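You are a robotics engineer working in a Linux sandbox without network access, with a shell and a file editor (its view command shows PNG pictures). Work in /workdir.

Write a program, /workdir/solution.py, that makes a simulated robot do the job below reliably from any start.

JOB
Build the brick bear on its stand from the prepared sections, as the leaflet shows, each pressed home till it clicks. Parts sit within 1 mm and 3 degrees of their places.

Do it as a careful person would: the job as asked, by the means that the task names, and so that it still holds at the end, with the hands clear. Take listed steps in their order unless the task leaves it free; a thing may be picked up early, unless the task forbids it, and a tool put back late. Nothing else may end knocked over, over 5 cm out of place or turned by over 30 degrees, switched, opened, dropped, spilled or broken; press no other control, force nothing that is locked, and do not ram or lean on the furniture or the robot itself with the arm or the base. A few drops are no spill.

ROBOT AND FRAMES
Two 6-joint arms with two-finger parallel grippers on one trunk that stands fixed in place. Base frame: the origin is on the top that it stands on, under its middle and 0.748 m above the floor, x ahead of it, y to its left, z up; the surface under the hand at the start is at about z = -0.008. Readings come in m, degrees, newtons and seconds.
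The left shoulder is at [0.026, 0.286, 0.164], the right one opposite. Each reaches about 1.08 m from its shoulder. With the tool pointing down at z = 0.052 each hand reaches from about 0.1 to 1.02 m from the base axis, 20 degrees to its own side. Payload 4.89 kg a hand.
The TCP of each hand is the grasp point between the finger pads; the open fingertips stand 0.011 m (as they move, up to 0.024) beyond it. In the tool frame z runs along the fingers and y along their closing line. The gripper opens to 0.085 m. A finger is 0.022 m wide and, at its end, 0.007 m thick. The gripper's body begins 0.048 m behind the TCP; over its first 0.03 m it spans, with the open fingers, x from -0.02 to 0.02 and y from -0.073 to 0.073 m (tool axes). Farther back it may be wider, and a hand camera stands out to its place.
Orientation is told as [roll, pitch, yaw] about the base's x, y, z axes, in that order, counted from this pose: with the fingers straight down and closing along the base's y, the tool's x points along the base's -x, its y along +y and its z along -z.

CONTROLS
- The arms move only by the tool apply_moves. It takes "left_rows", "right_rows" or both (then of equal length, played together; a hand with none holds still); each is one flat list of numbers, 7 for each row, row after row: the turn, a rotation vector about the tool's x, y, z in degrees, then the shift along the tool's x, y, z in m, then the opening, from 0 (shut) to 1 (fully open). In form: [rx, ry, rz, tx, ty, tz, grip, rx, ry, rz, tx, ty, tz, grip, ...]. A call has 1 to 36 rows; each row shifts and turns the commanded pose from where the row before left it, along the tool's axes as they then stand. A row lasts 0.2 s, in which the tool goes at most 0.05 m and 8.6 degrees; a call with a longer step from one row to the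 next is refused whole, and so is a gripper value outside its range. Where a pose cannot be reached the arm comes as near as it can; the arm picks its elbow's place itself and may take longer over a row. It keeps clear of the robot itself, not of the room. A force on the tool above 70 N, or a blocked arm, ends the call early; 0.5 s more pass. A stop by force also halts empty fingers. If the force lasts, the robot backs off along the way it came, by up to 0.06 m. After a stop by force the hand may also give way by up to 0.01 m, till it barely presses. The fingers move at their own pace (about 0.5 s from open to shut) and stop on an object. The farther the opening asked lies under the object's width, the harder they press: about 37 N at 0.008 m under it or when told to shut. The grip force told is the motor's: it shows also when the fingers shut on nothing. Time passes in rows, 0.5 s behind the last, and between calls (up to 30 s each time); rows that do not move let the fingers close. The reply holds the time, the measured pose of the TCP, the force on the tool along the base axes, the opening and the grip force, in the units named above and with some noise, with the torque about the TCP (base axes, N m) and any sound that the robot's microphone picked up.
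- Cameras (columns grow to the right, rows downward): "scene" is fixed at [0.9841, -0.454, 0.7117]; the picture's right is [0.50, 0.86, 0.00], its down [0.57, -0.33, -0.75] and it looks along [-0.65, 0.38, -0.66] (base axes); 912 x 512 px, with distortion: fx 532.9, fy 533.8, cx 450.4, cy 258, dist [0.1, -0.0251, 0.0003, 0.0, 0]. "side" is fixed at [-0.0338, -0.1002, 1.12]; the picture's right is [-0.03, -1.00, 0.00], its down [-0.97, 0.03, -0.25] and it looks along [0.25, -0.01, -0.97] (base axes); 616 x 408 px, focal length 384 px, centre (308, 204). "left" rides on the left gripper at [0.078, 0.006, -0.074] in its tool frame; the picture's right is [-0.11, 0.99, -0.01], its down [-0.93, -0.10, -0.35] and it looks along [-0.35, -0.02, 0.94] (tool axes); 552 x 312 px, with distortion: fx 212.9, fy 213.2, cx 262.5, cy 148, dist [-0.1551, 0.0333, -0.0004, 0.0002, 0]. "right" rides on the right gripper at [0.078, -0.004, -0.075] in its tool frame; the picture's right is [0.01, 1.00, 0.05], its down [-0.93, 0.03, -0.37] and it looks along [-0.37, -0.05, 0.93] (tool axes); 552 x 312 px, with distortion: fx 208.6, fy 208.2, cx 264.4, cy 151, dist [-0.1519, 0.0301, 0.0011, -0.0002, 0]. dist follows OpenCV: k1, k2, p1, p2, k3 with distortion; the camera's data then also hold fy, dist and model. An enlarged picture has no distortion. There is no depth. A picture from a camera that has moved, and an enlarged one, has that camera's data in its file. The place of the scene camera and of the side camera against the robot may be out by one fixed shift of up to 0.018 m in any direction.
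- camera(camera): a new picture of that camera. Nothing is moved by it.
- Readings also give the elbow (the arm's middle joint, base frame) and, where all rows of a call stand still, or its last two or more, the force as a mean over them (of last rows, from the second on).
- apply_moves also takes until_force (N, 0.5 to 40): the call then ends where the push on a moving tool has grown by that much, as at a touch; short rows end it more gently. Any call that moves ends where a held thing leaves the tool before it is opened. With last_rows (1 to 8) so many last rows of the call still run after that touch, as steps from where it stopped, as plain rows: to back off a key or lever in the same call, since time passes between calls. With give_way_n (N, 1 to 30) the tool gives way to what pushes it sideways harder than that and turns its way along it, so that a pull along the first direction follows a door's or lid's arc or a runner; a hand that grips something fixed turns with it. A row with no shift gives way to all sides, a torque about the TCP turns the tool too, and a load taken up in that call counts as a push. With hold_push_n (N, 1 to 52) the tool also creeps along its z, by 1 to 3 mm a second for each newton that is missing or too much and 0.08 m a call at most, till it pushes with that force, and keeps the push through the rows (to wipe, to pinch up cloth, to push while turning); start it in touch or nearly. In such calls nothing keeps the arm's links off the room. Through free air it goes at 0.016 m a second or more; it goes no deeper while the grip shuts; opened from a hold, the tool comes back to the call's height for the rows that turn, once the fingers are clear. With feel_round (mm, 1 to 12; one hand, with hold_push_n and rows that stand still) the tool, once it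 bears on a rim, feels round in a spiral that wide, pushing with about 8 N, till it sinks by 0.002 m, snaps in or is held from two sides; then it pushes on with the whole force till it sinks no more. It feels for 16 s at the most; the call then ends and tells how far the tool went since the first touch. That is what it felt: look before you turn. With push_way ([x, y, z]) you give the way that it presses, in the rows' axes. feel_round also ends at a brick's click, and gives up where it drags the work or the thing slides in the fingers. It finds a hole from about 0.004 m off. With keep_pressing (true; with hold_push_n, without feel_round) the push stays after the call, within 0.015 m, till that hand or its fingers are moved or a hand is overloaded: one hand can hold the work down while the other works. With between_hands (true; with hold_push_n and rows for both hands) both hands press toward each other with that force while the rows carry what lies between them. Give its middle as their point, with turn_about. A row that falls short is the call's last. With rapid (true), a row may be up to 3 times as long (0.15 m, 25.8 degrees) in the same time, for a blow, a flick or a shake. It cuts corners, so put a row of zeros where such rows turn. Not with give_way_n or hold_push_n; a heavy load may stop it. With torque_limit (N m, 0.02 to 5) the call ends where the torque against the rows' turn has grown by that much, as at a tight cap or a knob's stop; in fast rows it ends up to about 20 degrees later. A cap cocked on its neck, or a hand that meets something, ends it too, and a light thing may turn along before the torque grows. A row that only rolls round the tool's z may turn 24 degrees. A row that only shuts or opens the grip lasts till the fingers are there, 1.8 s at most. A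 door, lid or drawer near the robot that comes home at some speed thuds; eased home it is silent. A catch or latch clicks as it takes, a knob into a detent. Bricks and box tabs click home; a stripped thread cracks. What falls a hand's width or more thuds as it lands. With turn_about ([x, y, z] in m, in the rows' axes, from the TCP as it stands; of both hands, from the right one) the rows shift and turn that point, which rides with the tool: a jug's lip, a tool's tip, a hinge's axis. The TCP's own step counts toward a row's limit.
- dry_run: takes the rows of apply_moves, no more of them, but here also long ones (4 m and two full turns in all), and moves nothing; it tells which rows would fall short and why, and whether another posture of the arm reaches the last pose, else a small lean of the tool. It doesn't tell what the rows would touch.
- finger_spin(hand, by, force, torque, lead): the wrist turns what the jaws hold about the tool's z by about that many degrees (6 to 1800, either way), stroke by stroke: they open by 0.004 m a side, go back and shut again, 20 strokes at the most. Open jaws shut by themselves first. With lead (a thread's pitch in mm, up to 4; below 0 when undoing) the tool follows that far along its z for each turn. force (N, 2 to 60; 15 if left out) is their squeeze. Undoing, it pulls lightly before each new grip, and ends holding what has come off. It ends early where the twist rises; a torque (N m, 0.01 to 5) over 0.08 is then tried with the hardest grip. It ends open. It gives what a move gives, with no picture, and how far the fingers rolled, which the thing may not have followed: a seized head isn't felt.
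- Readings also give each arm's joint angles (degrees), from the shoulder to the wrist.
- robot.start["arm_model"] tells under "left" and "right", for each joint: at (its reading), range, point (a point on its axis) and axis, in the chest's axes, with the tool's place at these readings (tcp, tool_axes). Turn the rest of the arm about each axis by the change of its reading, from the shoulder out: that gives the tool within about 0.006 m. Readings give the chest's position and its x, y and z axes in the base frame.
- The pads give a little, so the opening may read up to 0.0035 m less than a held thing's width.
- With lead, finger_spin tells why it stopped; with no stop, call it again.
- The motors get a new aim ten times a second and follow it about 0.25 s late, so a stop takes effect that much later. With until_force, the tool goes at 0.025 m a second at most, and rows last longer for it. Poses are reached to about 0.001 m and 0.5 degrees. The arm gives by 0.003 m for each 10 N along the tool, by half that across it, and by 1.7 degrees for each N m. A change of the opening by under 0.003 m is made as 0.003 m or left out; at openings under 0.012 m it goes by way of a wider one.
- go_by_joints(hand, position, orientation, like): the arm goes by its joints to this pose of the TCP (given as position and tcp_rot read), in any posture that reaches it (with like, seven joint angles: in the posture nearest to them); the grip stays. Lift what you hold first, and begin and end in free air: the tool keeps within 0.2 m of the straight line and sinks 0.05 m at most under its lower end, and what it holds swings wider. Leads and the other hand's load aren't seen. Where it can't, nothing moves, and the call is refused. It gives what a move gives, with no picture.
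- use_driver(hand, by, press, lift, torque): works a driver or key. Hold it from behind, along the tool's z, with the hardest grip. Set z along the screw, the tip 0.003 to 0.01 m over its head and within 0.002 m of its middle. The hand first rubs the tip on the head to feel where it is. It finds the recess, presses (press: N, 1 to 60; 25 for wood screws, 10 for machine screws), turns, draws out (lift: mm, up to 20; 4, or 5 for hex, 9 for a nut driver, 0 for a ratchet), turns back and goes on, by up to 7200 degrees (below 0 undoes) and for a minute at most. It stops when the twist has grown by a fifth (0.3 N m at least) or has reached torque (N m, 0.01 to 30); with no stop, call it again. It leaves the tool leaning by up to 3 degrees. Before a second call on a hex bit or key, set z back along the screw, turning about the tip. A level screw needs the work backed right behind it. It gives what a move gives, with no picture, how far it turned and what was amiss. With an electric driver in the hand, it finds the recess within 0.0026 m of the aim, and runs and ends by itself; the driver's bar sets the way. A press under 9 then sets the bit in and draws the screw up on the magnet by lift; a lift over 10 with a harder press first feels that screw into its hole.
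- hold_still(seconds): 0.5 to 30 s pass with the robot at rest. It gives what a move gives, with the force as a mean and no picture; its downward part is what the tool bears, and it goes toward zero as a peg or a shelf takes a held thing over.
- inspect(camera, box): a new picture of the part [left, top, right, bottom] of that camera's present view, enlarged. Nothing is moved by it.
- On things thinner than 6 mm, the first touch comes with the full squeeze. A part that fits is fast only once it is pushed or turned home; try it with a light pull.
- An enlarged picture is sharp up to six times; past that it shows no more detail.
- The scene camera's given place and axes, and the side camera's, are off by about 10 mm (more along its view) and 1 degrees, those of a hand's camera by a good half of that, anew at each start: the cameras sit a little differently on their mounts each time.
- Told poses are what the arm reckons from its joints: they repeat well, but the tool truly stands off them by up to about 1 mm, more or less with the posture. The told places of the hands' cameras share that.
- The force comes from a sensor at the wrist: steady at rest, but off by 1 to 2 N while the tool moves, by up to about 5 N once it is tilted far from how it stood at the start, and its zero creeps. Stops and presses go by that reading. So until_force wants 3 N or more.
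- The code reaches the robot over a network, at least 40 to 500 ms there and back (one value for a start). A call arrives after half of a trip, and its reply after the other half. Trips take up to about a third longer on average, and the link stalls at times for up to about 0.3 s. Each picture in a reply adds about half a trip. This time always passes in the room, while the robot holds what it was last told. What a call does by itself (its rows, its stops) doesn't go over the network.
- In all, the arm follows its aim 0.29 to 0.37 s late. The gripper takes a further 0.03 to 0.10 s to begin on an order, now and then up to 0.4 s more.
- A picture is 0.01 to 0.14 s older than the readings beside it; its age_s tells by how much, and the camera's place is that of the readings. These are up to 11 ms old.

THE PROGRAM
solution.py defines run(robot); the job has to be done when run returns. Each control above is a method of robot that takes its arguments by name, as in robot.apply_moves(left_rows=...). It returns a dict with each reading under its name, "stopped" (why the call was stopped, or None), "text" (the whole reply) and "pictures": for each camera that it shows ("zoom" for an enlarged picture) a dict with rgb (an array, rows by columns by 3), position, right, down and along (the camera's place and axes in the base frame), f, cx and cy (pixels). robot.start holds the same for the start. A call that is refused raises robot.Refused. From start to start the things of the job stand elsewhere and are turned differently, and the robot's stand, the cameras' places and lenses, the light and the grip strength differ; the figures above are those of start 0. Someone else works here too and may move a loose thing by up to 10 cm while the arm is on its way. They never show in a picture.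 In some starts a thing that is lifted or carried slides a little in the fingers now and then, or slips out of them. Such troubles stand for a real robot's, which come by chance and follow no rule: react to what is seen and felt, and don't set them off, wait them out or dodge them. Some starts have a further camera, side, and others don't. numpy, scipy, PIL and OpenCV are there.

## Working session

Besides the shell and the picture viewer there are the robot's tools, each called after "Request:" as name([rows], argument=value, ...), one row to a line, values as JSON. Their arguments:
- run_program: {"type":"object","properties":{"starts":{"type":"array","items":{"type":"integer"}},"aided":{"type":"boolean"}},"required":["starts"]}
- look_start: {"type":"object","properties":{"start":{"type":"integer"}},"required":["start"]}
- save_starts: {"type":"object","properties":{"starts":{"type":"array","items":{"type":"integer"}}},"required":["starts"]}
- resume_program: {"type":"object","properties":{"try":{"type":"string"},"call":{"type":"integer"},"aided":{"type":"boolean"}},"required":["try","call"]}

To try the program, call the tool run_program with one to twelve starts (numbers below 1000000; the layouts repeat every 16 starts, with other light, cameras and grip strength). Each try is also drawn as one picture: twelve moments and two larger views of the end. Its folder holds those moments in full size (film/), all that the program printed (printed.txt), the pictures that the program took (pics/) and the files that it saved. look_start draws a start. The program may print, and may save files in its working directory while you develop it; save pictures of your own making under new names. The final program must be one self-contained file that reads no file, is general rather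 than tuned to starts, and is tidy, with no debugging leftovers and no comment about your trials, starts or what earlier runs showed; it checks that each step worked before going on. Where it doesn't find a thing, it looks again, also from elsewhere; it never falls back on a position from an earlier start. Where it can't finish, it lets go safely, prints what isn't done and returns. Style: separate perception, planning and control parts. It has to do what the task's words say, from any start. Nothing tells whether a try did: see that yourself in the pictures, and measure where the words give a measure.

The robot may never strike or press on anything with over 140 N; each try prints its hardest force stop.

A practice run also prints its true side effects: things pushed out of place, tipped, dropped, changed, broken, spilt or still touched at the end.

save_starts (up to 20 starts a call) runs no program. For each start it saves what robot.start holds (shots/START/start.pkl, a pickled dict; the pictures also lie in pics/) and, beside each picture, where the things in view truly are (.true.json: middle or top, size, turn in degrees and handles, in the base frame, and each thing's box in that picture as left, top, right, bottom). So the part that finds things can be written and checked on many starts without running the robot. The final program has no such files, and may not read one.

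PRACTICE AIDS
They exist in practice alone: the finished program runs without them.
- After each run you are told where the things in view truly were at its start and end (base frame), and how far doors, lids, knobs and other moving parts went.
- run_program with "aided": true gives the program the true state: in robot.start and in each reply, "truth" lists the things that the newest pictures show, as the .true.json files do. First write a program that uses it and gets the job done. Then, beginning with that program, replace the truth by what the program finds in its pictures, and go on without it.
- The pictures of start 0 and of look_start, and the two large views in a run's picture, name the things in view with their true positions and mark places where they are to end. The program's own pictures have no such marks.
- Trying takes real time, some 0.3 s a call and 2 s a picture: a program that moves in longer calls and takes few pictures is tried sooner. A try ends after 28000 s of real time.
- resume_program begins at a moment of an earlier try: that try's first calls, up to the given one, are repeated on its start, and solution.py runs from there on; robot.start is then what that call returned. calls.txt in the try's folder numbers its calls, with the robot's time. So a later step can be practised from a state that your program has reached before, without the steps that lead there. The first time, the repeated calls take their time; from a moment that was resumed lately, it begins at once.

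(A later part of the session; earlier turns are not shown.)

```bash
cd /workdir && ls src dev bak && wc -l src/*.py && cat dev/final.py && grep -h -o "click, click\|click.*click" runs/04*/calls.txt | sort | uniq -c | head
```

```text
bak:
final040.py
src029
src032
src033
src035
src039
src040
src041
src042

dev:
base0.py
clickf.py
col.pkl
drops.py
ed.py
fall0.pkl
final.py
lg.sh
lib.py
m.py
mounts.pkl
only_prep.py
pops.py
r.py
resume.py
show1.py
stat.py
stat2.py
state019.py
sum.sh
t_col.py
t_conf.py
t_face.py
t_fall.py
t_fall_dbg.py
t_fall_show.py
t_fit.py
t_fit2.py
t_front.py
t_hand.py
t_hand2.py
t_id.py
t_leaf.py
t_near.py
t_prep.py
t_q.py
t_reid.py
t_search.py
t_seat.py
t_sock.py
t_spots.py
t_survey.py
t_why.py
t_yaw.py
trace.py
truth7.py
v.sh
x1.py
x10.py
x11.py
x12.py
x2.py
x20.py
x3.py
x4.py
x5.py
x6.py
x7.py
x8.py
x9.py
x_common.py
x_fall.py
x_resume.py
x_seat.py

src:
a_geom.py
b_model.py
c_fit.py
d_find.py
e_arm.py
f_plan.py
g_hand.py
h_look.py
i_build.py
   147 src/a_geom.py
   205 src/b_model.py
   242 src/c_fit.py
   343 src/d_find.py
   126 src/e_arm.py
   358 src/f_plan.py
   254 src/g_hand.py
   196 src/h_look.py
   349 src/i_build.py
  2220 total
import glob,ast,re,collections
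s='\n\n\n'.join(open(f).read().strip('\n') for f in sorted(glob.glob('/workdir/src/*.py')))+'\n'
open('/workdir/solution.py','w').write(s)
t=ast.parse(s); words=collections.Counter(re.findall(r'\w+',s))
names={n.name for n in ast.walk(t) if isinstance(n,(ast.FunctionDef,ast.ClassDef))}|{n.id for n in ast.walk(t) if isinstance(n,ast.Name) and isinstance(n.ctx,ast.Store)}|{n.attr for n in ast.walk(t) if isinstance(n,ast.Attribute) and isinstance(n.ctx,ast.Store)}
print('once:',[n for n in names if words[n]<2])
for f in ast.walk(t):
    if isinstance(f,ast.FunctionDef):
        st={n.id for n in ast.walk(f) if isinstance(n,ast.Name) and isinstance(n.ctx,ast.Store)}|{a.arg for a in f.args.args}
        ld={n.id for n in ast.walk(f) if isinstance(n,ast.Name) and isinstance(n.ctx,ast.Load)}
        if st-ld-{'_','self'}: print('unused in',f.name,st-ld-{'_','self'})
print(len(s.splitlines()),'lines, longest',max(map(len,s.splitlines())))
print(*[l.strip() for l in s.splitlines() if '#' in l and '====' not in l],sep='\n')
```

```bash
cd /workdir && cat src/i_build.py
```

```text
# ======================================================================================
# Control: building
# ======================================================================================

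ATTEMPTS = 12


class Builder:
    def __init__(self, robot):
        self.robot, self.crew = robot, Crew(robot)
        self.scene, self.microphone = self.crew.scene, self.crew.microphone

    @property
    def open_joints(self):
        """By how many the sections on the stand outnumber the joints that were heard to shut."""
        return max(len(self.scene.bear.shape.members) - 1 - self.microphone.shut, 0)

    def seating_hands(self):
        """The hands that have the stand well within their range, the one at work first."""
        stretch = {hand: hand.linkage.stretch(self.scene.bear.middle) for hand in self.crew.busy_first()}
        return [hand for hand in stretch if stretch[hand] <= max(min(stretch.values()), 0.18)]

    def seaters(self, step):
        """Brings in each hand that can seat a section, with its grasps; one at full stretch only if no other can."""
        handy, found = self.seating_hands(), False
        for hand in dict.fromkeys(handy + self.crew.hands):
            if hand in handy or not found:
                self.crew.use(hand)
                if grasps := hand.plan.seat_grasps(step):
                    found = True
                    yield hand, grasps

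    def look_at_face(self, hand, head):
        """Tells the front of the upright head from its back, by a look at whichever of them can be seen."""
        for askew, back, side in itertools.product((0, 25, -25), (0.04, 0.0), (90, -90)):
            pose = tool_down(head.middle + (0, 0, 0.11), yaw_of(head.pose) + side + askew) @ frame((back, 0, 0))
            if hand.plan.sees(pose, head) and (route := hand.plan.route(pose)):
                hand.follow(route)
                body = self.locate(hand, head)
                facing = head_by_its_eyes(body.views[0], body.pose)
                head.pose = body.pose if facing is None else facing
                standing = head.stands_at(self.scene.level)
                if facing is not None or not standing:
                    return standing
        return False

    def locate(self, hand, part, other_sides=()):
        """Measures a part from where the hand is, or else from other sides, and looks round for it if it is gone."""
        if body := self.crew.examine(hand, part):
            return body
        start = hand.aim
        for _ in other_sides:
            if body := self.crew.examine(hand, part):
                self.crew.go(hand, start)
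                return body
        self.scene.forget(part)
        self.crew.look_for(part)
        raise Setback(f"the {part.shape.name} is not where it was")

    def aim_at(self, hand, part, planned, grasps):
        """Measures a part from above, and gives the grasp and the tool's pose that come nearest to the planned one."""
        self.crew.go(hand, raised(planned, HOVER))
        before, part.pose = part.pose, self.locate(hand, part, self.crew.around(part.middle, 0.15)).pose
        if part.shape is HEAD and tilt_of(before) < 2 and gap(turned(part.pose, 180), before)[1] < 30:
            part.pose = turned(part.pose, 180)
        options = [(grasp, pose @ grasp.tool) for grasp in grasps or moving_grasps(part) for pose in part.like_poses()]
        for grasp, tool in sorted(options, key=lambda option: np.dot(gap(option[1], planned), (1, MM))):
            if within(tool, planned, 0.015, 12) and (opening := hand.plan.opening_for(tool, grasp.width)):
                hand.opening = opening
                return grasp, tool
        raise Setback(f"the {part.shape.name} lies otherwise than was planned for")

    def pick_up(self, hand, part, planned, grasps=None):
        """Takes a part by one of the given grasps, or by any that will move it."""
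        crew, shape = self.crew, part.shape
        hand.plan.tried.append(planned)
        grasp, tool = self.aim_at(hand, part, planned, grasps)
        hand.move(raised(tool, HOVER - 0.015))
        if hand.feel_to(tool, 5 * MM, 8):
            self.scene.doubt(part)
            crew.rise(hand)
            crew.search(crew.around(part.middle), lambda: True)
            raise Setback(f"the fingers met something on their way to the {shape.name}")
        hand.send([tool] * 2)
        miss, opening = inverse(hand.pose) @ tool, hand.opening
        hand.set_opening(0)
        if abs(hand.width - grasp.width) > 3 * MM:
            self.scene.doubt(part)
            hand.set_opening(opening)
            raise Setback(f"the fingers did not close well on the {shape.name}")
        self.scene.forget(part)
        centred = frame(miss[:3, 3] * (1, 0, 1), turn("y", to_rotvec(miss[:3, :3])[1]))
        hand.load, hand.taken_at = Thing(shape, centred @ inverse(grasp.tool)), tool
        hand.move(raised(tool, HOVER), 0.015, rest=0)

    def put_down(self, hand):
        """Sets the load on a free spot, or else back where it was. An early touch may be one on an unseen thing."""
        shape, avoid = hand.load.shape, [hand.aim[:3, 3]]
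        for last_try in (False, False, True):
            hand.check_load()
            tool = hand.plan.put_down(avoid)
            tool = hand.taken_at if tool is None else tool
            self.crew.go(hand, raised(tool, HOVER))
            if not hand.feel_to(raised(tool, 12 * MM), 5 * MM, 6):
                hand.feel_to(raised(tool, -4 * MM), 1 * MM, 4)
                break
            if last_try or hand.width < 3 * MM:
                break
            hand.move(raised(tool, HOVER), 0.015)
            avoid.append(tool[:3, 3])
        if hand.width < 3 * MM:
            raise Setback(f"the {shape.name} slipped out of the fingers")
        self.scene.parts.append(Thing(shape, shape.settled(hand.pose @ hand.load.pose, self.scene.level)))
        hand.release()
        self.crew.rise(hand)

    def ferry(self, parts):
        """Takes one of the parts with either hand and sets it on a roomy spot that both can reach."""
        pairs = sorted(itertools.product(self.crew.hands, parts),
                       key=lambda pair: pair[0].linkage.stretch(pair[1].middle) + 0.1 * pair[0].parked)
        for leeway, (hand, part) in itertools.product((1.2, np.inf), pairs):
            self.crew.use(hand)
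            grasps = sorted(moving_grasps(part), key=lambda grasp: grasp.cost)
            if choice := hand.plan.pick([part], [grasp for grasp in grasps if grasp.cost < grasps[0].cost + leeway]):
                self.pick_up(hand, *choice)
                self.put_down(hand)
                return True
        return False

    def will_be_awkward(self, part):
        """Whether no seating hand will get at a part once the bear has grown up to its step."""
        index = max(index for index, step in enumerate(STEPS) if step.shape is part.shape)
        plans = [Planner(hand, self.scene.before_step(index)) for hand in self.seating_hands()]
        return not any(plan.pick([part], plan.seat_grasps(STEPS[index])) for plan in plans)

    def bring_awkward_parts(self, judged):
        """Moves the parts that would later be hard to get at, while the bear is not yet in the way."""
        self.crew.use(None)
        awkward = [part for part in self.scene.parts if part not in judged and self.will_be_awkward(part)]
        judged.update(part for part in self.scene.parts if part not in awkward)
        for part in awkward:
            self.ferry([part])

    def take(self, step, parts):
        """Takes one of the upright parts as it has to be held for a step, and gives the hand, or None."""
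        for hand, grasps in self.seaters(step):
            ready = [part for part in parts if part.shape is not HEAD or self.look_at_face(hand, part)]
            if choice := hand.plan.pick(ready, grasps):
                self.pick_up(hand, *choice, grasps)
                return hand
        return None

    def fetch(self, step):
        """The hand that holds the step's section, ready to seat it. What has fallen is first stood up again."""
        crew, scene = self.crew, self.scene
        if step.shape in crew.missing():
            crew.find_part(step.shape)
        for _ in range(5):
            parts = scene.loose(step.shape)
            fallen = [part for part in parts if not part.stands_at(scene.level)]
            if not fallen:
                self.secure()
                if hand := self.take(step, scene.loose(step.shape)):
                    return hand
            parts = fallen or parts
            neighbours = [other for other in scene.parts if other not in parts
                          and any(np.linalg.norm(other.middle - part.middle) < 0.1 for part in parts)]
            if not (self.ferry(parts) or self.ferry(neighbours)):
                scene.forget(parts[0])
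                crew.look_for(parts[0])
                break
        raise Setback(f"no hand can take the {step.shape.name} to its seat")

    def sight_seat(self, hand, step):
        """Carries the load to above the bear and measures both; gives the pose where the load belongs."""
        top = Assembly([(shape, place) for shape, place in self.scene.bear.shape.members
                        if place[2, 3] + shape.high[2] > step.place[2, 3] - 0.015])
        for needed in (0.62, 0.55, 0.48):
            bear = self.scene.bear
            look, _, _ = hand.plan.seat_poses(step, hand.load.pose)
            self.crew.go(hand, raised(look, SWING_ROOM))
            if not hand.check_load():
                raise Setback(f"the {step.shape.name} slid in the fingers")
            hand.move(look, 0.015, rest=3)
            view = hand.look(transform(bear.pose, top.corners))
            spread = [2 * MM, 2 * MM, 0.5 * MM, 0.1, 0.1, 2]
            body = fit_edges([Body(top, bear.pose, spread, [view], pivot=step.place[:3, 3])], 4 * MM)
            if body.support > needed:
                bear.pose = frame((*body.pose[:2, 3], self.scene.level), turn("z", yaw_of(body.pose)))
                return body.pose @ step.place
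            self.crew.find_bear()
        raise Setback("the seat could not be made out")

    def insert(self, hand, step, goal):
        """Lowers the load onto its seat and tells whether it found the studs."""
        shape, to_tool = step.shape, inverse(hand.load.pose)
        above = raised(goal, self.scene.bear.shape.high[2] - step.place[2, 3] + 0.02)
        outward = frame((MM * (shape is ARM), 0, 0))
        entry = 3.5 * MM + EAR.high[2] * (shape is HAT)
        hand.move(above @ outward @ outward @ to_tool, 0.02)
        if hand.feel_to(raised(goal, entry + 4 * MM) @ outward @ outward @ to_tool, 4 * MM, 5):
            raise Setback(f"the {shape.name} met something above its seat")
        if not hand.check_load():
            raise Setback(f"the {shape.name} slid in the fingers")
        touch = Touch(hand, goal @ to_tool)
        touch.hover(raised(goal, entry) @ outward @ to_tool)
        touch.bear()
        sideways, forward, both = goal[:3, :1].T, goal[:3, 1:2].T, goal[:3, :2].T
        if touch.find_gap(sideways) and touch.find_studs(17 if shape in (HIP, CHEST, SCARF, HEAD) else 9,
                                                         forward if shape is HAT else both,
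                                                         forward if shape in (ARM, HAT) else both):
            return True
        touch.back_off(entry)
        hand.move(at_height(hand.aim, (above @ to_tool)[2, 3]), 5 * MM)
        return False

    def tamp(self, hand, step):
        """Presses a section home from above with shut fingers, and tells whether it then lies as low as it should."""
        tool = hand.plan.tamp_pose(step, yaw_of(hand.aim))
        hand.move(at_height(hand.aim, max(tool[2, 3] + 5 * MM, hand.aim[2, 3])), 0.012, rest=0)
        hand.move(at_height(tool, hand.aim[2, 3]), rest=1)
        hand.set_opening(0)
        if hand.width > 3 * MM:
            hand.release()
            self.crew.rise(hand)
            return False
        touch, home = Touch(hand, tool), False
        firm, most = (15, 26) if step.shape in (ARM, EAR) else (24, 33)
        with suppress(Setback):
            touch.hover(raised(tool, 4 * MM))
            touch.bear()
            touch.press(lambda: most if self.open_joints else firm)
            home = -2.5 * MM < touch.offset[2] < (1.2 * MM if touch.clicked else 0.7 * MM)
        self.crew.rise(hand)
        return home

    def view_section(self, hand, step):
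        """The fit of a section near its place on the bear and how far it is off that place, or None."""
        bear, roll = self.scene.bear, hand.linkage.roll(hand.aim)
        part = Thing(step.shape, bear.pose @ step.place)
        under = Assembly([(shape, place) for shape, place in bear.shape.members if place is not step.place
                          and -0.015 < place[2, 3] + shape.high[2] - step.place[2, 3] < 0.03])
        others = [(shape.boxes, bear.pose @ place) for shape, place in bear.shape.members if place is not step.place]
        for change in (0, 90, -90):
            rolls = roll + change + np.array([0, 180, 30, -30])
            if route := hand.plan.viewpoint(part.middle, bear.corners[:, 2].max() + 0.04, rolls):
                hand.follow(route)
                view = hand.look(part.corners, 20 * MM)
                fingers = view.screens
                view.screens = fingers + others + [(grown(step.shape.boxes, MM), part.pose)]
                seat = fit_edges([Body(under, bear.pose, [MM, MM, 0.3 * MM, 0.1, 0.1, 0.5], [view])], 2 * MM)
                view.screens = fingers + others
                body = fit_edges([Body(step.shape, part.pose, [2 * MM] * 3 + [1, 1, 3], [view])], 3 * MM)
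                if body.support > 0.55:
                    return body, gap(seat.pose @ step.place, body.pose)
        return None

    def press_home(self, hand, step):
        """Lets go of a section that sits on its studs, presses it home and makes sure that it is."""
        scene, done = self.scene, self.crew.done
        hand.release()
        scene.bear.shape = bear_after(done + 1)
        if self.tamp(hand, step):
            return
        seen = self.view_section(hand, step)
        if seen and self.microphone.clicked and seen[1][0] < 1.5 * MM and seen[1][1] < 3:
            return
        scene.bear.shape = bear_after(done)
        scene.doubt(Thing(step.shape, scene.bear.pose @ step.place))
        if seen:
            scene.parts.append(Thing(step.shape, seen[0].pose))
        raise Setback(f"the {step.name} did not go home")

    def secure(self):
        """Presses once more on the sections that can be reached, for as long as a joint is open."""
        if self.open_joints:
            hand = self.seating_hands()[0]
            self.crew.use(hand)
            self.crew.find_bear()
            for step in reversed(STEPS[:self.crew.done]):
                if self.open_joints and (route := hand.plan.tamp_route(step)):
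                    hand.follow(route)
                    self.tamp(hand, step)
        self.microphone.shut_before = self.microphone.shut

    def build(self, step):
        self.scene.bear.shape = bear_after(self.crew.done)
        hand = self.fetch(step)
        try:
            if not any(self.insert(hand, step, self.sight_seat(hand, step)) for _ in range(2)):
                raise Setback(f"the {step.name} did not find its studs")
        except Setback:
            if not self.microphone.clicked:
                raise
        self.press_home(hand, step)
        self.crew.done += 1

    def let_go(self):
        """Gets the hands clear of the work, and stands what they hold on the table."""
        for hand in self.crew.hands:
            self.crew.get_clear(hand)
            if hand.load:
                part = Thing(hand.load.shape, hand.aim @ hand.load.pose)
                self.scene.doubt(part)
                if hand.width > 3 * MM:
                    self.put_down(hand)
                else:
                    hand.load, hand.opening = None, FULL_OPENING
                    self.crew.look_for(part)

    def persist(self, action, *arguments):
        """Does an action with empty hands, and begins it anew after a setback."""
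        for _ in range(ATTEMPTS):
            try:
                self.let_go()
                return action(*arguments)
            except (Setback, self.robot.Refused) as setback:
                print(f"Setback: {setback}.")
        raise Setback("there were too many setbacks in a row")

    def work(self):
        crew = self.crew
        self.persist(crew.survey)
        for hand in crew.busy_first():
            self.persist(crew.gauge, hand)
        with suppress(Setback):
            self.persist(self.bring_awkward_parts, set())
        for step in STEPS:
            self.persist(self.build, step)
            print(f"The {step.name} is home.")
        self.persist(self.secure)

    def withdraw(self):
        self.persist(self.crew.use, None)


def run(robot):
    builder = Builder(robot)
    for stage in (builder.work, builder.withdraw):
        try:
            stage()
        except Setback as setback:
            print(f"Giving up: {setback}.")
    missing = [step.name for step in STEPS[builder.crew.done:]]
    if builder.crew.done and builder.open_joints:
        missing.append("a joint that was not heard to click shut")
    print(f"Not done: {', '.join(missing)}." if missing else "The bear is built.")
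```

```bash
cd /workdir && cat src/g_hand.py && cat dev/pops.py && grep -h -o -i "click[^\"]\{0,40\}click" runs/04*/log.txt | sort | uniq -c | sort -rn | head
```

```text
# ======================================================================================
# Control: one hand
# ======================================================================================

MAX_ROWS = 36
STIFFNESS = 2.8 / MM


class Setback(Exception):
    """A step did not go as planned; it may be tried again."""


class Microphone:
    """Counts the joints that have clicked shut and not popped open again, now and before the present section."""
    shut, shut_before = 0, 0

    def listen(self, reading):
        heard = reading.get("heard") or ""
        self.shut += heard.count("click") - heard.count("pop")

    @property
    def clicked(self):
        return self.shut > self.shut_before


def zoom_box(lens, camera, points, margin):
    """The part of a camera's picture that holds the points with a margin round them."""
    seen = transform(inverse(camera), points)
    pixels, border = lens.project(seen), margin * lens.focal[0] / max(seen[:, 2].mean(), 0.05)
    low, high = pixels.min(axis=0) - border, pixels.max(axis=0) + border
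    half = lens.size / 2 * np.clip(((high - low) / lens.size).max(), 1 / 6, 0.98)
    middle = np.clip((low + high) / 2, half + 0.01, lens.size - half - 0.01)
    return [float(value) for value in (*(middle - half), *(middle + half))]


class FixedCamera:
    def __init__(self, robot, name):
        self.robot, self.name, self.mount = robot, name, Mount()
        self.first = View(robot.start["pictures"][name], self.mount)

    def look(self, points=None, margin=8 * MM):
        if points is None:
            return View(self.robot.camera(camera=self.name)["pictures"][self.name], self.mount)
        box = zoom_box(self.first.lens, self.first.pose, points, margin)
        return View(self.robot.inspect(camera=self.name, box=box)["pictures"]["zoom"], self.mount)


class Hand:
    """An arm with its gripper and camera. The load's pose is kept in the tool's axes."""

    def __init__(self, robot, side, scene, microphone):
        self.robot, self.side, self.reading, self.microphone = robot, side, robot.start, microphone
        self.linkage, self.mount = Linkage(robot.start, side), Mount()
        self.plan = Planner(self, scene)
        self.aim, self.opening, self.load, self.taken_at = self.pose, FULL_OPENING, None, None
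        self.parked, self.level = False, None
        picture = robot.start["pictures"][side]
        self.lens, self.bracket = Lens(picture), inverse(self.pose) @ told_pose(picture)

    @property
    def pose(self):
        rotation = turn("xyz", self.reading[self.side + "_tcp_rot"]) @ np.diag([-1.0, 1.0, -1.0])
        return frame(self.reading[self.side + "_position"], rotation)

    @property
    def width(self):
        return self.reading[self.side + "_gripper_width"]

    @property
    def force(self):
        return np.array(self.reading.get(self.side + "_mean force", self.reading[self.side + "_ft_force"]))

    def rows(self, poses):
        rows = []
        for before, after in zip([self.aim] + poses, poses):
            change = inverse(before) @ after
            rows += [*to_rotvec(change[:3, :3]), *change[:3, 3], np.clip(self.opening / FULL_OPENING, 0, 1)]
        return {self.side + "_rows": [float(value) for value in rows]}

    def reaches(self, route, then):
        stride = len(route) // (MAX_ROWS - len(then)) + 1
        try:
            reply = self.robot.dry_run(**self.rows(route[::-stride][::-1] + then))
        except self.robot.Refused:
            return False
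        return "every row is in reach" in reply["text"]

    def send(self, poses, **options):
        """Plays one call, and tells why it stopped early."""
        self.reading = self.robot.apply_moves(**self.rows(poses), **options)
        self.microphone.listen(self.reading)
        self.aim, self.parked = self.pose if self.reading["stopped"] else poses[-1], False
        return self.reading["stopped"]

    def follow(self, poses, rest=3):
        """Goes through free air, comes to rest, and draws the aim toward where the tool truly is."""
        poses = poses + poses[-1:] * rest
        for first in range(0, len(poses), MAX_ROWS):
            if stopped := self.send(poses[first:first + MAX_ROWS]):
                raise Setback(f"the {self.side} arm was stopped: {stopped}")
        distance, angle = gap(self.aim, self.pose)
        share = 1.0 if distance > 1.3 * MM or angle > 0.7 else 0.25
        miss = inverse(self.aim) @ self.pose
        self.aim = self.aim @ frame(share * miss[:3, 3], from_rotvec(share * to_rotvec(miss[:3, :3])))
        if distance > 0.015 or angle > 5:
            raise Setback(f"the {self.side} arm fell short")

    def move(self, pose, pace=0.04, rest=2):
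        self.follow(self.linkage.way(self.aim, pose, pace), rest)

    def feel_to(self, pose, pace, force):
        """Goes toward a pose and tells whether something was touched on the way."""
        poses = self.linkage.way(self.aim, pose, pace) + [pose]
        return any(self.send(poses[first:first + MAX_ROWS], until_force=force)
                   for first in range(0, len(poses), MAX_ROWS))

    def set_opening(self, opening):
        self.opening = min(opening, FULL_OPENING)
        self.send([self.aim] * 3)

    def release(self):
        self.set_opening(self.width + 8 * MM)
        self.load = None

    def look(self, points=None, margin=8 * MM):
        """The camera's whole view, or an enlarged one that holds the points."""
        if points is None:
            picture = self.robot.camera(camera=self.side)["pictures"][self.side]
        else:
            box = zoom_box(self.lens, self.pose @ self.bracket @ self.mount.error, points, margin)
            picture = self.robot.inspect(camera=self.side, box=box)["pictures"]["zoom"]
        tool = told_pose(picture) @ inverse(self.bracket)
        screens = [(grown(finger_boxes(self.width), 0.5 * MM if self.mount.gauged else 6 * MM), tool)]
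        if self.load:
            screens.append((grown(self.load.shape.boxes, 1.5 * MM), tool @ self.load.pose))
        return View(picture, self.mount, screens, tool)

    def check_load(self):
        """Looks how the load sits in the fingers now, and tells whether it has stayed where it was."""
        load, self.load = self.load, None
        view = self.look(transform(self.pose, load.corners), 6 * MM)
        self.load = Thing(load.shape, fit_in_hand(view, load.shape, load.pose))
        return within(load.pose, self.load.pose, 1.8 * MM, 2.5)


class Touch:
    """Works a hand down toward a target pose in small steps, by the force at its wrist."""

    def __init__(self, hand, target):
        self.hand, self.target, self.zero = hand, target, np.zeros(3)

    @property
    def offset(self):
        return self.hand.pose[:3, 3] - self.target[:3, 3]

    @property
    def force(self):
        return self.hand.force - self.zero

    @property
    def give(self):
        """The level shift that takes most of the sideways force off the tool."""
        return 0.7 * self.force * (1, 1, 0) / STIFFNESS * (np.linalg.norm(self.force) > 1.5)

    @property
    def clicked(self):
        return self.hand.microphone.clicked

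    def go(self, aim):
        if stopped := self.hand.send([aim] * 4):
            raise Setback(f"the {self.hand.side} arm was stopped: {stopped}")

    def hover(self, pose):
        """Goes to a pose just above the work, takes out the arm's miss and zeroes the force."""
        hand = self.hand
        self.go(hand.aim)
        self.zero = hand.force
        hand.move(pose, 0.01)
        miss = to_rotvec(pose[:3, :3] @ hand.pose[:3, :3].T)
        self.go(frame(hand.aim[:3, 3] + pose[:3, 3] - hand.pose[:3, 3], from_rotvec(miss / 2) @ hand.aim[:3, :3]))
        self.go(hand.aim)
        if self.force[2] > 2.5:
            raise Setback("something was felt too early")
        self.zero = hand.force

    def push(self, depth):
        """One step down, giving way to what pushes sideways."""
        self.go(shifted(self.hand.aim, self.give + depth * DOWN))

    def bear(self):
        """Comes to rest on the work with a light push."""
        if self.force[2] > 4.4:
            self.push(-MM)
        while self.force[2] < 1.7:
            if self.offset[2] < -5 * MM or self.hand.pose[2, 3] - self.hand.aim[2, 3] > 8 * MM:
                raise Setback("nothing was felt under the hand")
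            self.push(2 * MM if 5 * MM < self.offset[2] < 16 * MM else MM)

    def press(self, enough):
        """Presses up to a force that is asked for anew at each step, and eases off again."""
        start, top = self.hand.aim, self.offset[2]
        for _ in range(16):
            lack = enough() - self.force[2]
            if lack < 0:
                break
            self.push(2 * MM if lack > 3 else MM)
        self.go(raised(start, self.offset[2] - top))

    def back_off(self, height):
        """Rises to a height above the target without dragging on what stands beside the load."""
        self.push(0)
        for _ in range(int((height - self.offset[2]) / (2 * MM)) + 2):
            self.push(-2 * MM)

    def slides(self, axes, telling_axes):
        """Drags the load to and fro along the axes, farther each time, and yields whether it was held back."""
        along, centres = axes.T @ axes, []
        direction = unit(along @ -self.offset)
        for slide in range(24):
            aim = self.hand.aim[:3, 3]
            centres.append(aim - self.offset + self.force / STIFFNESS)
            radius = (1.0 + 0.1 * self.force[2] + 0.08 * slide / len(axes)) * MM
            way = along @ (np.mean(centres, axis=0) + radius * direction - aim)
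            count = int(np.linalg.norm(way) / MM) + 1
            for _ in range(count):
                self.go(shifted(self.hand.aim, way / count + self.give - along @ self.give))
                held = np.linalg.norm(telling_axes @ self.force) > 0.6 * self.force[2] + 0.5 or self.force[2] < 0.6
                if held:
                    break
            self.bear()
            yield held
            direction = turn("z", 137 if len(axes) > 1 else 180) @ direction

    def find_gap(self, axes):
        """Slides the load off what it has come down on, and tells whether it then went down beside it."""
        return self.offset[2] < 4.5 * MM or any(self.offset[2] < 4.5 * MM for _ in self.slides(axes, axes))

    def find_studs(self, strength, axes, telling_axes):
        """Slides the load under a light push, and tries by pressing whether it sinks onto its studs.

        A load that is held back and yet stays up may have caught only some of them, so it is twisted a little.
        """
        level, twists = self.offset[2], itertools.cycle(np.diff([0, 0, 0.6, -0.6, 0, 1.2, -1.2, 0]))
        for tries, held in enumerate(itertools.chain([False], self.slides(axes, telling_axes))):
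            hard, top = strength * min(1 + 0.08 * tries, 1.5), self.offset[2]
            self.press(lambda: 0 if self.clicked or self.offset[2] < top - 1.4 * MM
                       else hard if held or self.offset[2] < level - 0.25 * MM else 7.5)
            if self.clicked or self.offset[2] < min(level - 0.9 * MM, top - 0.6 * MM, 1.1 * MM):
                return True
            if held:
                self.go(turned(self.hand.aim, next(twists)))
        return False
import sys
for d in sys.argv[1:]:
    out=[];c=p=0;cur='';name=''
    for l in open(d+'/log.txt',errors='ignore'):
        w=l.split()
        if w[1:2]==['!']:
            for x in l.replace(',',' ').split():
                if x=='click': c+=1; cur+='c'
                if x=='pop': p+=1; cur+='P'
                if x=='thud': cur+='T'
        elif w[1:2]==['TAMP']: cur+='|'
        elif 'is home' in l: out.append(cur); cur=''
    print(d[5:],'net',c-p,' '.join(out),cur)
      1 click, click
```

```bash
cd /workdir && python3 dev/pops.py runs/041* runs/042* && grep -n "is home\|pop\|click" runs/042_start67016/log.txt | head -30; grep -l "click, click" runs/*/log.txt
```

```text
041_start42003 net 13 c| c| c| c| c| c| Tc| c| c| c| c| c| |c 
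041_start52003 net 13 c| c| c| c| c| c| |c c| c| c| c| c| c| 
041_start53011 net 13 c| c| c| c| c| c| c| c| c| c| c| c| c| 
041_start54008 net 13 c| c| c| c| c| c| c| c| c| c| c| |c c| 
041_start55019 net 13 c| c| c|P |cc| Pc|c c| |c c| c| c| c| Tc| c| 
041_start56013 net 13 c| c| c| c| c| c| c| c| c| c| c| c| c| 
041_start57023 net 13 cP|cPc c| c| c| c| c| c| c| c| |c c| c| c| 
041_start58000 net 13 c| c| c| c| c| c| c| c| c| c| c| c| c| 
041_start59009 net 13 c| c| c| c| c| c| c| c| c| c| c| c| c| 
041_start60002 net 13 c| c| c| c| cP|c c| c| c| c| c| c| c| c| 
041_start61012 net 13 c| cP|c c| c| c| c| c| c| c| c| c| c| c| 
041_start62010 net 13 c| c| c| c| c| c| c| c| c| c| c| c| c| 
042_start63011 net 13 c| c| c| c| c| c| c| c| c| c| c| c| c| 
042_start64005 net 13 c| c| c| c| c| c| c| c| c| c| c| c| c| 
042_start65014 net 13 c| c| c| |c c| c| c| c| c| c| c| c| c| 
042_start66007 net 13 c| c| c| c| c| c| c| c| c| c| cP|c c| c| 
042_start67016 net 12 c| c| c| c| P|c |c| ||c |c| ||c| |||c| |c| ||c| |||c| |||
042_start68009 net 13 |c c| c| c| c| c| c| c| c| c| c| c| c| 
042_start69019 net 13 c| c| c| c| c| c| c| c| c| c| c| c| c| 
042_start70012 net 13 c| c| c| c| c| c| c| cP|c c| c| c| PPccc| c| 
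042_start71021 net 13 c| Tc| c| c| c| c| c| c| c| c| c| c| c| 
042_start72014 net 13 c| c| c| c| Tc| c| c| c| c| c| |c c| c| 
042_start73023 net 13 c| c| c| c| c| c| c| c| c| c| c| c| c| 
042_start74000 net 13 c| c| c| c| c| c| c| c| c| c| c| c| c| 
104:338 ! left None click [-0.62 2.04 9.93]
125:370 ## The first boot is home.
143:418 ! left None click [-0.74 -2.34 8.15]
163:449 ## The second boot is home.
179:488 ! left None click [ 0.84 -0.76 7.79]
200:521 ## The first leg is home.
215:560 ! left None click [-1.74 -1.23 5.31]
235:591 ## The second leg is home.
258:645 ! left None pop [ 0.19 -0.35 -0.45]
270:667 ! left None click [-0.84 0.53 15.26]
279:677 ## The hip piece is home.
331:778 ! left None click [-0.55 -0.32 15.6 ]
353:813 ## The chest piece is home.
410:933 ! left None click [-1.04 -0.03 17.37]
418:942 ## The scarf is home.
477:1050 ! left None click [ 0.8 -0.35 9.13]
498:1083 ## The first arm is home.
556:1208 ! left None click [0.6 2.21 7.89]
577:1241 ## The second arm is home.
655:1401 ! left None click [-0.64 1.81 14.5 ]
678:1436 ## The head is home.
728:1535 ! left None click [-0.24 2.01 8.67]
749:1567 ## The first ear is home.
876:1789 ! left None click [-0.17 2.16 9.11]
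896:1819 ## The second ear is home.
983:1984 ! left None click [ 0.56 3.02 11.59]
1005:2018 ## The hat is home.
1063:2138 ## Not done: a joint that was not heard to click shut.
runs/010_start7/log.txt
runs/011_start7/log.txt
runs/015_start7/log.txt
runs/035_start105/log.txt
runs/039_start3006/log.txt
runs/042_start70012/log.txt
```

```bash
cd /workdir && sed -n 236,300p runs/042_start67016/log.txt | cut -c1-150; echo; grep -n "pop" runs/041_start60002/log.txt; cat dev/trace.py | head -80
```

```text
592 STEP hip piece
592 PICK left hip piece ([484.8, -213.3, -8.9], -79.9, 0.0) roll 146 lean 0 1
599 id 48 [484.0, -208.0] 1 0 ('hip piece', ([484.8, -213.5, -9.4], -79.8, 0.1), '0.78 2.54')
613 inhand 49 [ 0.55 0.16 -0.47 -0.01 -0.16 -0.13]
616 bear [-0.36 -0.13 -0.09 0. -0. -0.04] 0.85
619 inhand 50 [-0.03 -0.01 -0.13 -0. -0. 0.02]
621 hover [-0.27 -0.04 7.71] [-0.11 0.15 -0.26] [-0.4 -0.06 -1.21]
624 hover [0.77 0.28 3.41] [ 0.39 -0.15 0.24] [-0.05 0.41 0.24]
625 hover [0.83 0.35 3.41] [ 0.39 -0.15 0.24] [-0.1 0.41 0.16]
627 push [0.91 0.29 2.21] [ 0.39 -0.15 0.24] [ 0.05 -0.39 0.17]
628 push [0.85 0.21 1.51] [ 0.29 -0.15 0.24] [-0.15 -0.38 0.83]
630 push [0.77 0.28 1.51] [ 0.29 -0.25 0.24] [-0.02 -0.35 3.09]
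631 push [0.77 0.28 1.41] [ 0.29 -0.25 0.24] [ 1. -0.6 7.95]
633 press [0.77 0.28 1.51] [ 0.29 -0.25 0.24] [ 0.02 -0.4 3.43]
634 slides [0.14 0.15 1.01] [ 0.39 -0.35 0.14] [ 2.39 -0.01 2.82]
636 push [0.14 0.15 1.01] [ 0.39 -0.25 0.14] [ 1.15 -0.35 5.67]
637 push [0.14 0.15 1.01] [ 0.39 -0.25 0.14] [ 2.84 -0.84 10.5 ]
639 push [0.16 0. 1.01] [ 0.49 -0.05 0.14] [ 1.95 0.38 14.5 ]
640 push [0.28 0.16 0.01] [0.29 0.05 0.14] [ 1.64 -1.88 17.05]
642 push [ 0.28 0.16 -0.09] [0.29 0.05 0.14] [-0.7 -0.5 18.5]
643 press [ 0.28 0.16 -0.09] [ 0.39 -0.05 0.14] [ 0.93 -0.33 2.45]
643 INSERTED True
645 ! left None pop [ 0.19 -0.35 -0.45]
645 TAMP
650 hover [0.22 0.33 4.9 ] [ 0. -0.2 0.07] [-0.22 0.48 -0.86]
653 hover [-0.56 -0.45 4.1 ] [ 0. -0.2 0.07] [-0.23 0.13 0.16]
655 hover [-0.56 -0.45 4.1 ] [ 0. -0.2 0.07] [-0.21 0.19 0.19]
656 push [-0.37 -0.22 3.2 ] [ 0. -0.2 0.07] [ 0.04 -0.42 0.05]
658 push [-0.5 -0.37 2.1 ] [ 0. -0.2 0.07] [-0.18 -0.69 -0.76]
659 push [-0.23 -0.21 1.1 ] [ 0. -0.2 0.07] [ 0.42 -0.64 -0.32]
661 push [-0.23 -0.21 0.4 ] [ 0. -0.2 0.07] [-0.06 -0.7 0.62]
662 push [-0.16 -0.13 0.3 ] [ 0. -0.2 0.07] [ 0.4 -0.89 2.58]
664 push [-0.16 -0.13 0.3 ] [ 0. -0.2 0.07] [ 1.76 -1.29 7.23]
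665 push [-0.09 -0.19 0.2 ] [0.1 0. 0.07] [ 0.56 -0.03 11.46]
667 ! left None click [-0.84 0.53 15.26]
667 push [-0.23 -0.21 0. ] [0.1 0. 0.07] [ 1.38 -0.36 15.93]
668 push [-0.23 -0.21 -0.1 ] [0.1 0. 0.07] [ 3.07 -0.4 20.98]
670 push [-0.09 -0.19 -0.1 ] [0.2 0.1 0.07] [ 1.4 0.82 25.18]
671 push [-0.21 -0.35 -0.2 ] [0.1 0.3 0.07] [ 1.36 -0.59 29.65]
673 push [-0.15 -0.27 -0.1 ] [0.1 0.2 0.07] [ 2.01 -1.76 32.42]
674 push [ 0. -0.4 -0.2] [0.3 0.5 0.07] [ 1.5 1.12 36.56]
676 press [-0.07 -0.33 0.1 ] [-0.1 -0. 0.07] [ 0.76 -0.54 3.72]
677 TAMPED True 0
677 ## The hip piece is home.
678 STEP chest piece
681 SCAN ('left', ([183.1, -138.8, 280.0], 129.8, 179.9))
681 spots 51 1
681 id 52 [220.0, -137.0] 7 0 ('bear', ([182.9, -138.0, -8.7], 129.6, 0.1), '0.82 1.88')
681 spots 53 0
687 TAMP
693 hover [-0.03 -0.14 29.66] [ 0.2 -0.1 -0.07] [-0.37 0.68 -0.9 ]
696 hover [0.28 0.03 3.76] [-0.2 0.1 -0.07] [ 0.13 -0. 0.3 ]
697 hover [0.28 0.03 3.76] [-0.2 0.1 -0.07] [0.15 0.01 0.34]
699 push [0.28 0.03 3.76] [-0.2 0.1 -0.07] [-0.04 -0.03 -0.01]
700 push [0.28 0.03 1.96] [-0.2 0.1 -0.07] [-0.02 -0.78 -0.13]
702 push [0.55 0.2 0.96] [-0.2 0.1 -0.07] [ 0.04 -0.77 -0.07]
704 push [0.28 0.03 0.26] [-0.2 0.1 -0.07] [ 0.12 -1.17 0.01]
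705 push [0.28 0.03 0.06] [-0.2 0.1 -0.07] [ 0.24 -1.16 2.21]
706 push [ 0.28 0.03 -0.04] [-0.2 0.1 -0.07] [ 1.02 -1.41 5.41]
708 push [ 0.22 -0.05 -0.14] [-0.1 0. -0.07] [ 3.86 0.23 10.42]
710 push [ 0.29 0.03 -0.14] [-0.1 0.3 -0.07] [ 0.65 -0.45 14.66]
711 push [ 0.36 -0.04 -0.24] [-0.1 0.3 -0.07] [ 1.72 -0.85 19.42]
712 push [ 0.36 -0.04 -0.24] [ 0. 0.5 -0.07] [ 0.24 0.49 23.78]
714 push [ 0.36 -0.04 -0.74] [ 0. 0.5 -0.07] [ 1.42 0.18 28.63]
716 push [ 0.3 -0.11 -0.84] [ 0.2 0.5 -0.07] [ 1.37 -2.37 32.99]

240:730 ! right None pop [0.16 0.16 0.06]

# ---- development tracing (not part of the final program)
import builtins,pickle,time,traceback
np.set_printoptions(precision=2,suppress=True,linewidth=200)
_TR=[None]; _S=[]; _T=[0.0]; _B=[]; _REC=[]
def log(*a): builtins.print(' '.join(' '.join(str(x) for x in ('%.0f'%_T[0],)+a).split()),file=open('log.txt','a'))
def print(*a):
    log('##',*a)
    if 'is home' not in a[0] and a[0] not in _S: _S.append(a[0]); builtins.print(a[0][:90])
def pv(T): return np.concatenate([T[:3,3]*1000,to_rotvec(T[:3,:3])])
def pw(T): return np.round(T[:3,3]*1000,1).tolist(),round(float(yaw_of(T)),1),round(float(tilt_of(T)),1)
def hook(owner,name,after=None,before=None):
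    f=owner[name] if isinstance(owner,dict) else getattr(owner,name)
    def g(*a,**k):
        if before: before(*a,**k)
        r=f(*a,**k)
        if after: after(r,*a,**k)
        return r
    owner.__setitem__(name,g) if isinstance(owner,dict) else setattr(owner,name,g)
G=globals()
def _send(r,h,poses,**k):
    _T[0]=h.reading['time']
    if r or h.reading.get('heard'): log('  !',h.side,r and (r[11:17]+r.split(':')[1][:26]),h.reading.get('heard'),h.force,pw(h.pose)[0] if r else '')
hook(Hand,'send',_send)
def _view(r,v,picture,*a,**k): v.picture=picture; v.truth=_TR[0]
hook(View,'__init__',_view)
def _id(r,view,spot,shapes,fallen,known,guesses=()):
    tr=''
    if r and view.truth:
        T=[t for t in view.truth if t['name'].endswith(r.shape.name)]; m=transform(r.pose,r.shape.middle)
        if T: t=min(T,key=lambda t:np.linalg.norm(t['centre']-m)); tr='true d%.0f t%d'%(1000*np.linalg.norm(t['centre']-m),t.get('tilt',0))
    log(' id',len(_REC),np.round(spot[:2]*1000).tolist(),len(shapes),len(fallen),r and (r.shape.name,pw(r.pose),'%.2f %.2f'%(r.support,r.likeness)),tr)
    sc=_B[0].scene
    _REC.append(dict(kind='id',truth=view.truth,t=_T[0],level=sc.level,bear=sc.bear and sc.bear.pose,parts=[(p.shape.name,p.pose) for p in sc.parts],known=[(p.shape.name,p.pose) for p in known],guesses=guesses,picture=view.picture,error=view.mount.error,gauged=view.mount.gauged,screens=view.screens[:len(view.screens)-len(known)*bool(fallen)],spot=spot,shapes=[s.name for s in shapes],fallen=[s.name for s in fallen],result=r and (r.shape.name,r.pose,r.support,r.likeness),done=_B[0].crew.done))
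hook(G,'recognise',_id)
hook(G,'confirm',lambda r,*a: log(' confirm',r and (pw(r.pose),'%.2f %.2f'%(r.support,r.likeness))))
hook(G,'socket_likeness',lambda r,v,s,p: log(' socket %.2f'%r,round(tilt_of(p))))
def _ss(r,view,level,solids,*a):
    if _B[0].crew.hands[0].mount.gauged and _B[0].crew.hands[1].mount.gauged:
        log(' spots',len(_REC),len(r)); sc=_B[0].scene
        if not _REC or not any(d['picture'] is view.picture for d in _REC[-30:]):
            _REC.append(dict(kind='scan',truth=view.truth,t=_T[0],level=level,bear=sc.bear and sc.bear.pose,parts=[(p.shape.name,p.pose) for p in sc.parts],picture=view.picture,error=view.mount.error,gauged=view.mount.gauged,screens=view.screens,solids=solids,result=r,done=_B[0].crew.done))
hook(G,'strange_spots',_ss)
def _ih(r,view,shape,held):
    log(' inhand',len(_REC),pv(inverse(held)@r))
    _REC.append(dict(kind='hand',picture=view.picture,error=view.mount.error,gauged=True,screens=view.screens,tool=view.tool,shape=shape.name,held=held,result=r))
hook(G,'fit_in_hand',_ih)
hook(G,'gauge_mount',lambda r,m,s,l: log('GAUGE',pv(m.error),'level %.4f'%l,np.array([b.support for b in s]),r and (r.shape.name,round(r.support,2),pw(r.pose))))
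hook(G,'find_leaflet_foot',lambda r,*a: log('leaflet',r is not None and np.round(r,3).tolist()))
hook(Crew,'scan',before=lambda c,cam,**k: log('SCAN',getattr(cam,'side',None) and (cam.side,pw(cam.pose))))
hook(Crew,'park',before=lambda c,h: h.parked or log('park',h.side))
hook(Builder,'__init__',lambda r,b,robot: _B.append(b))
hook(Builder,'pick_up',before=lambda b,h,p,t,g=(): log('PICK',h.side,p.shape.name,pw(p.pose),'roll %.0f lean %.0f'%(h.linkage.roll(t),180-tilt_of(t)),len(g)))
hook(Builder,'put_down',lambda r,b,h: log('PUT',h.side,pw(b.scene.parts[-1].pose)))
hook(Planner,'put_down',lambda r,p,a: log(' putplan',r is not None and (pw(r)[:2],round(180-tilt_of(r)),round(tilt_of(r@p.hand.load.pose)))))
hook(Builder,'will_be_awkward',lambda r,b,p: log('part',p.shape.name,pw(p.pose),'AWKWARD'*r))
hook(Builder,'tamp',lambda r,b,h,s: log('TAMPED',r,h.microphone.shut-h.microphone.shut_before),before=lambda *a: log('TAMP'))
hook(Builder,'view_section',lambda r,*a: log('SECTION',r and (r[0].support,r[1])))
hook(Builder,'insert',lambda r,*a: log('INSERTED',r))
def _snap(b,step):
    log('STEP',step.name); sc=b.scene
    pickle.dump(dict(t=_T[0],done=b.crew.done,level=sc.level,parts=[(p.shape.name,p.pose) for p in sc.parts],bear=sc.bear.pose,leaflet=sc.leaflet and (sc.leaflet.shape.boxes,sc.leaflet.pose),
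        hands=[{k:getattr(h,k) for k in('aim','opening','parked','level')}|dict(error=h.mount.error) for h in b.crew.hands],arm_model=b.robot.start['arm_model']),open('snap_%02d_%d.pkl'%(b.crew.done,_T[0]),'wb'))
hook(Builder,'build',before=_snap)
def _fe(r,bodies,reach,mount=None):
    if isinstance(r.shape,Assembly) and r.pivot.any(): log(' bear',pv(inverse(r.guess)@r.pose),'%.2f'%r.support)
hook(G,'fit_edges',_fe)
import sys
def _go(r,t,aim):
    R=_B[0].scene.bear.pose[:3,:3]
    log('   ',sys._getframe(2).f_code.co_name,t.offset@R*1000,to_rotvec(t.hand.pose[:3,:3]@t.target[:3,:3].T)@R,t.force@R)
hook(Touch,'go',_go)
class _Robot:
    def __init__(s,r): s.r=r
    def __getattr__(s,k): return getattr(s.r,k)
    def inspect(s,**k):
        r=s.r.inspect(**k); _TR[0]=r.get('truth'); return r
    def camera(s,**k):
        r=s.r.camera(**k); _TR[0]=r.get('truth'); return r
    def dry_run(s,**k):
```

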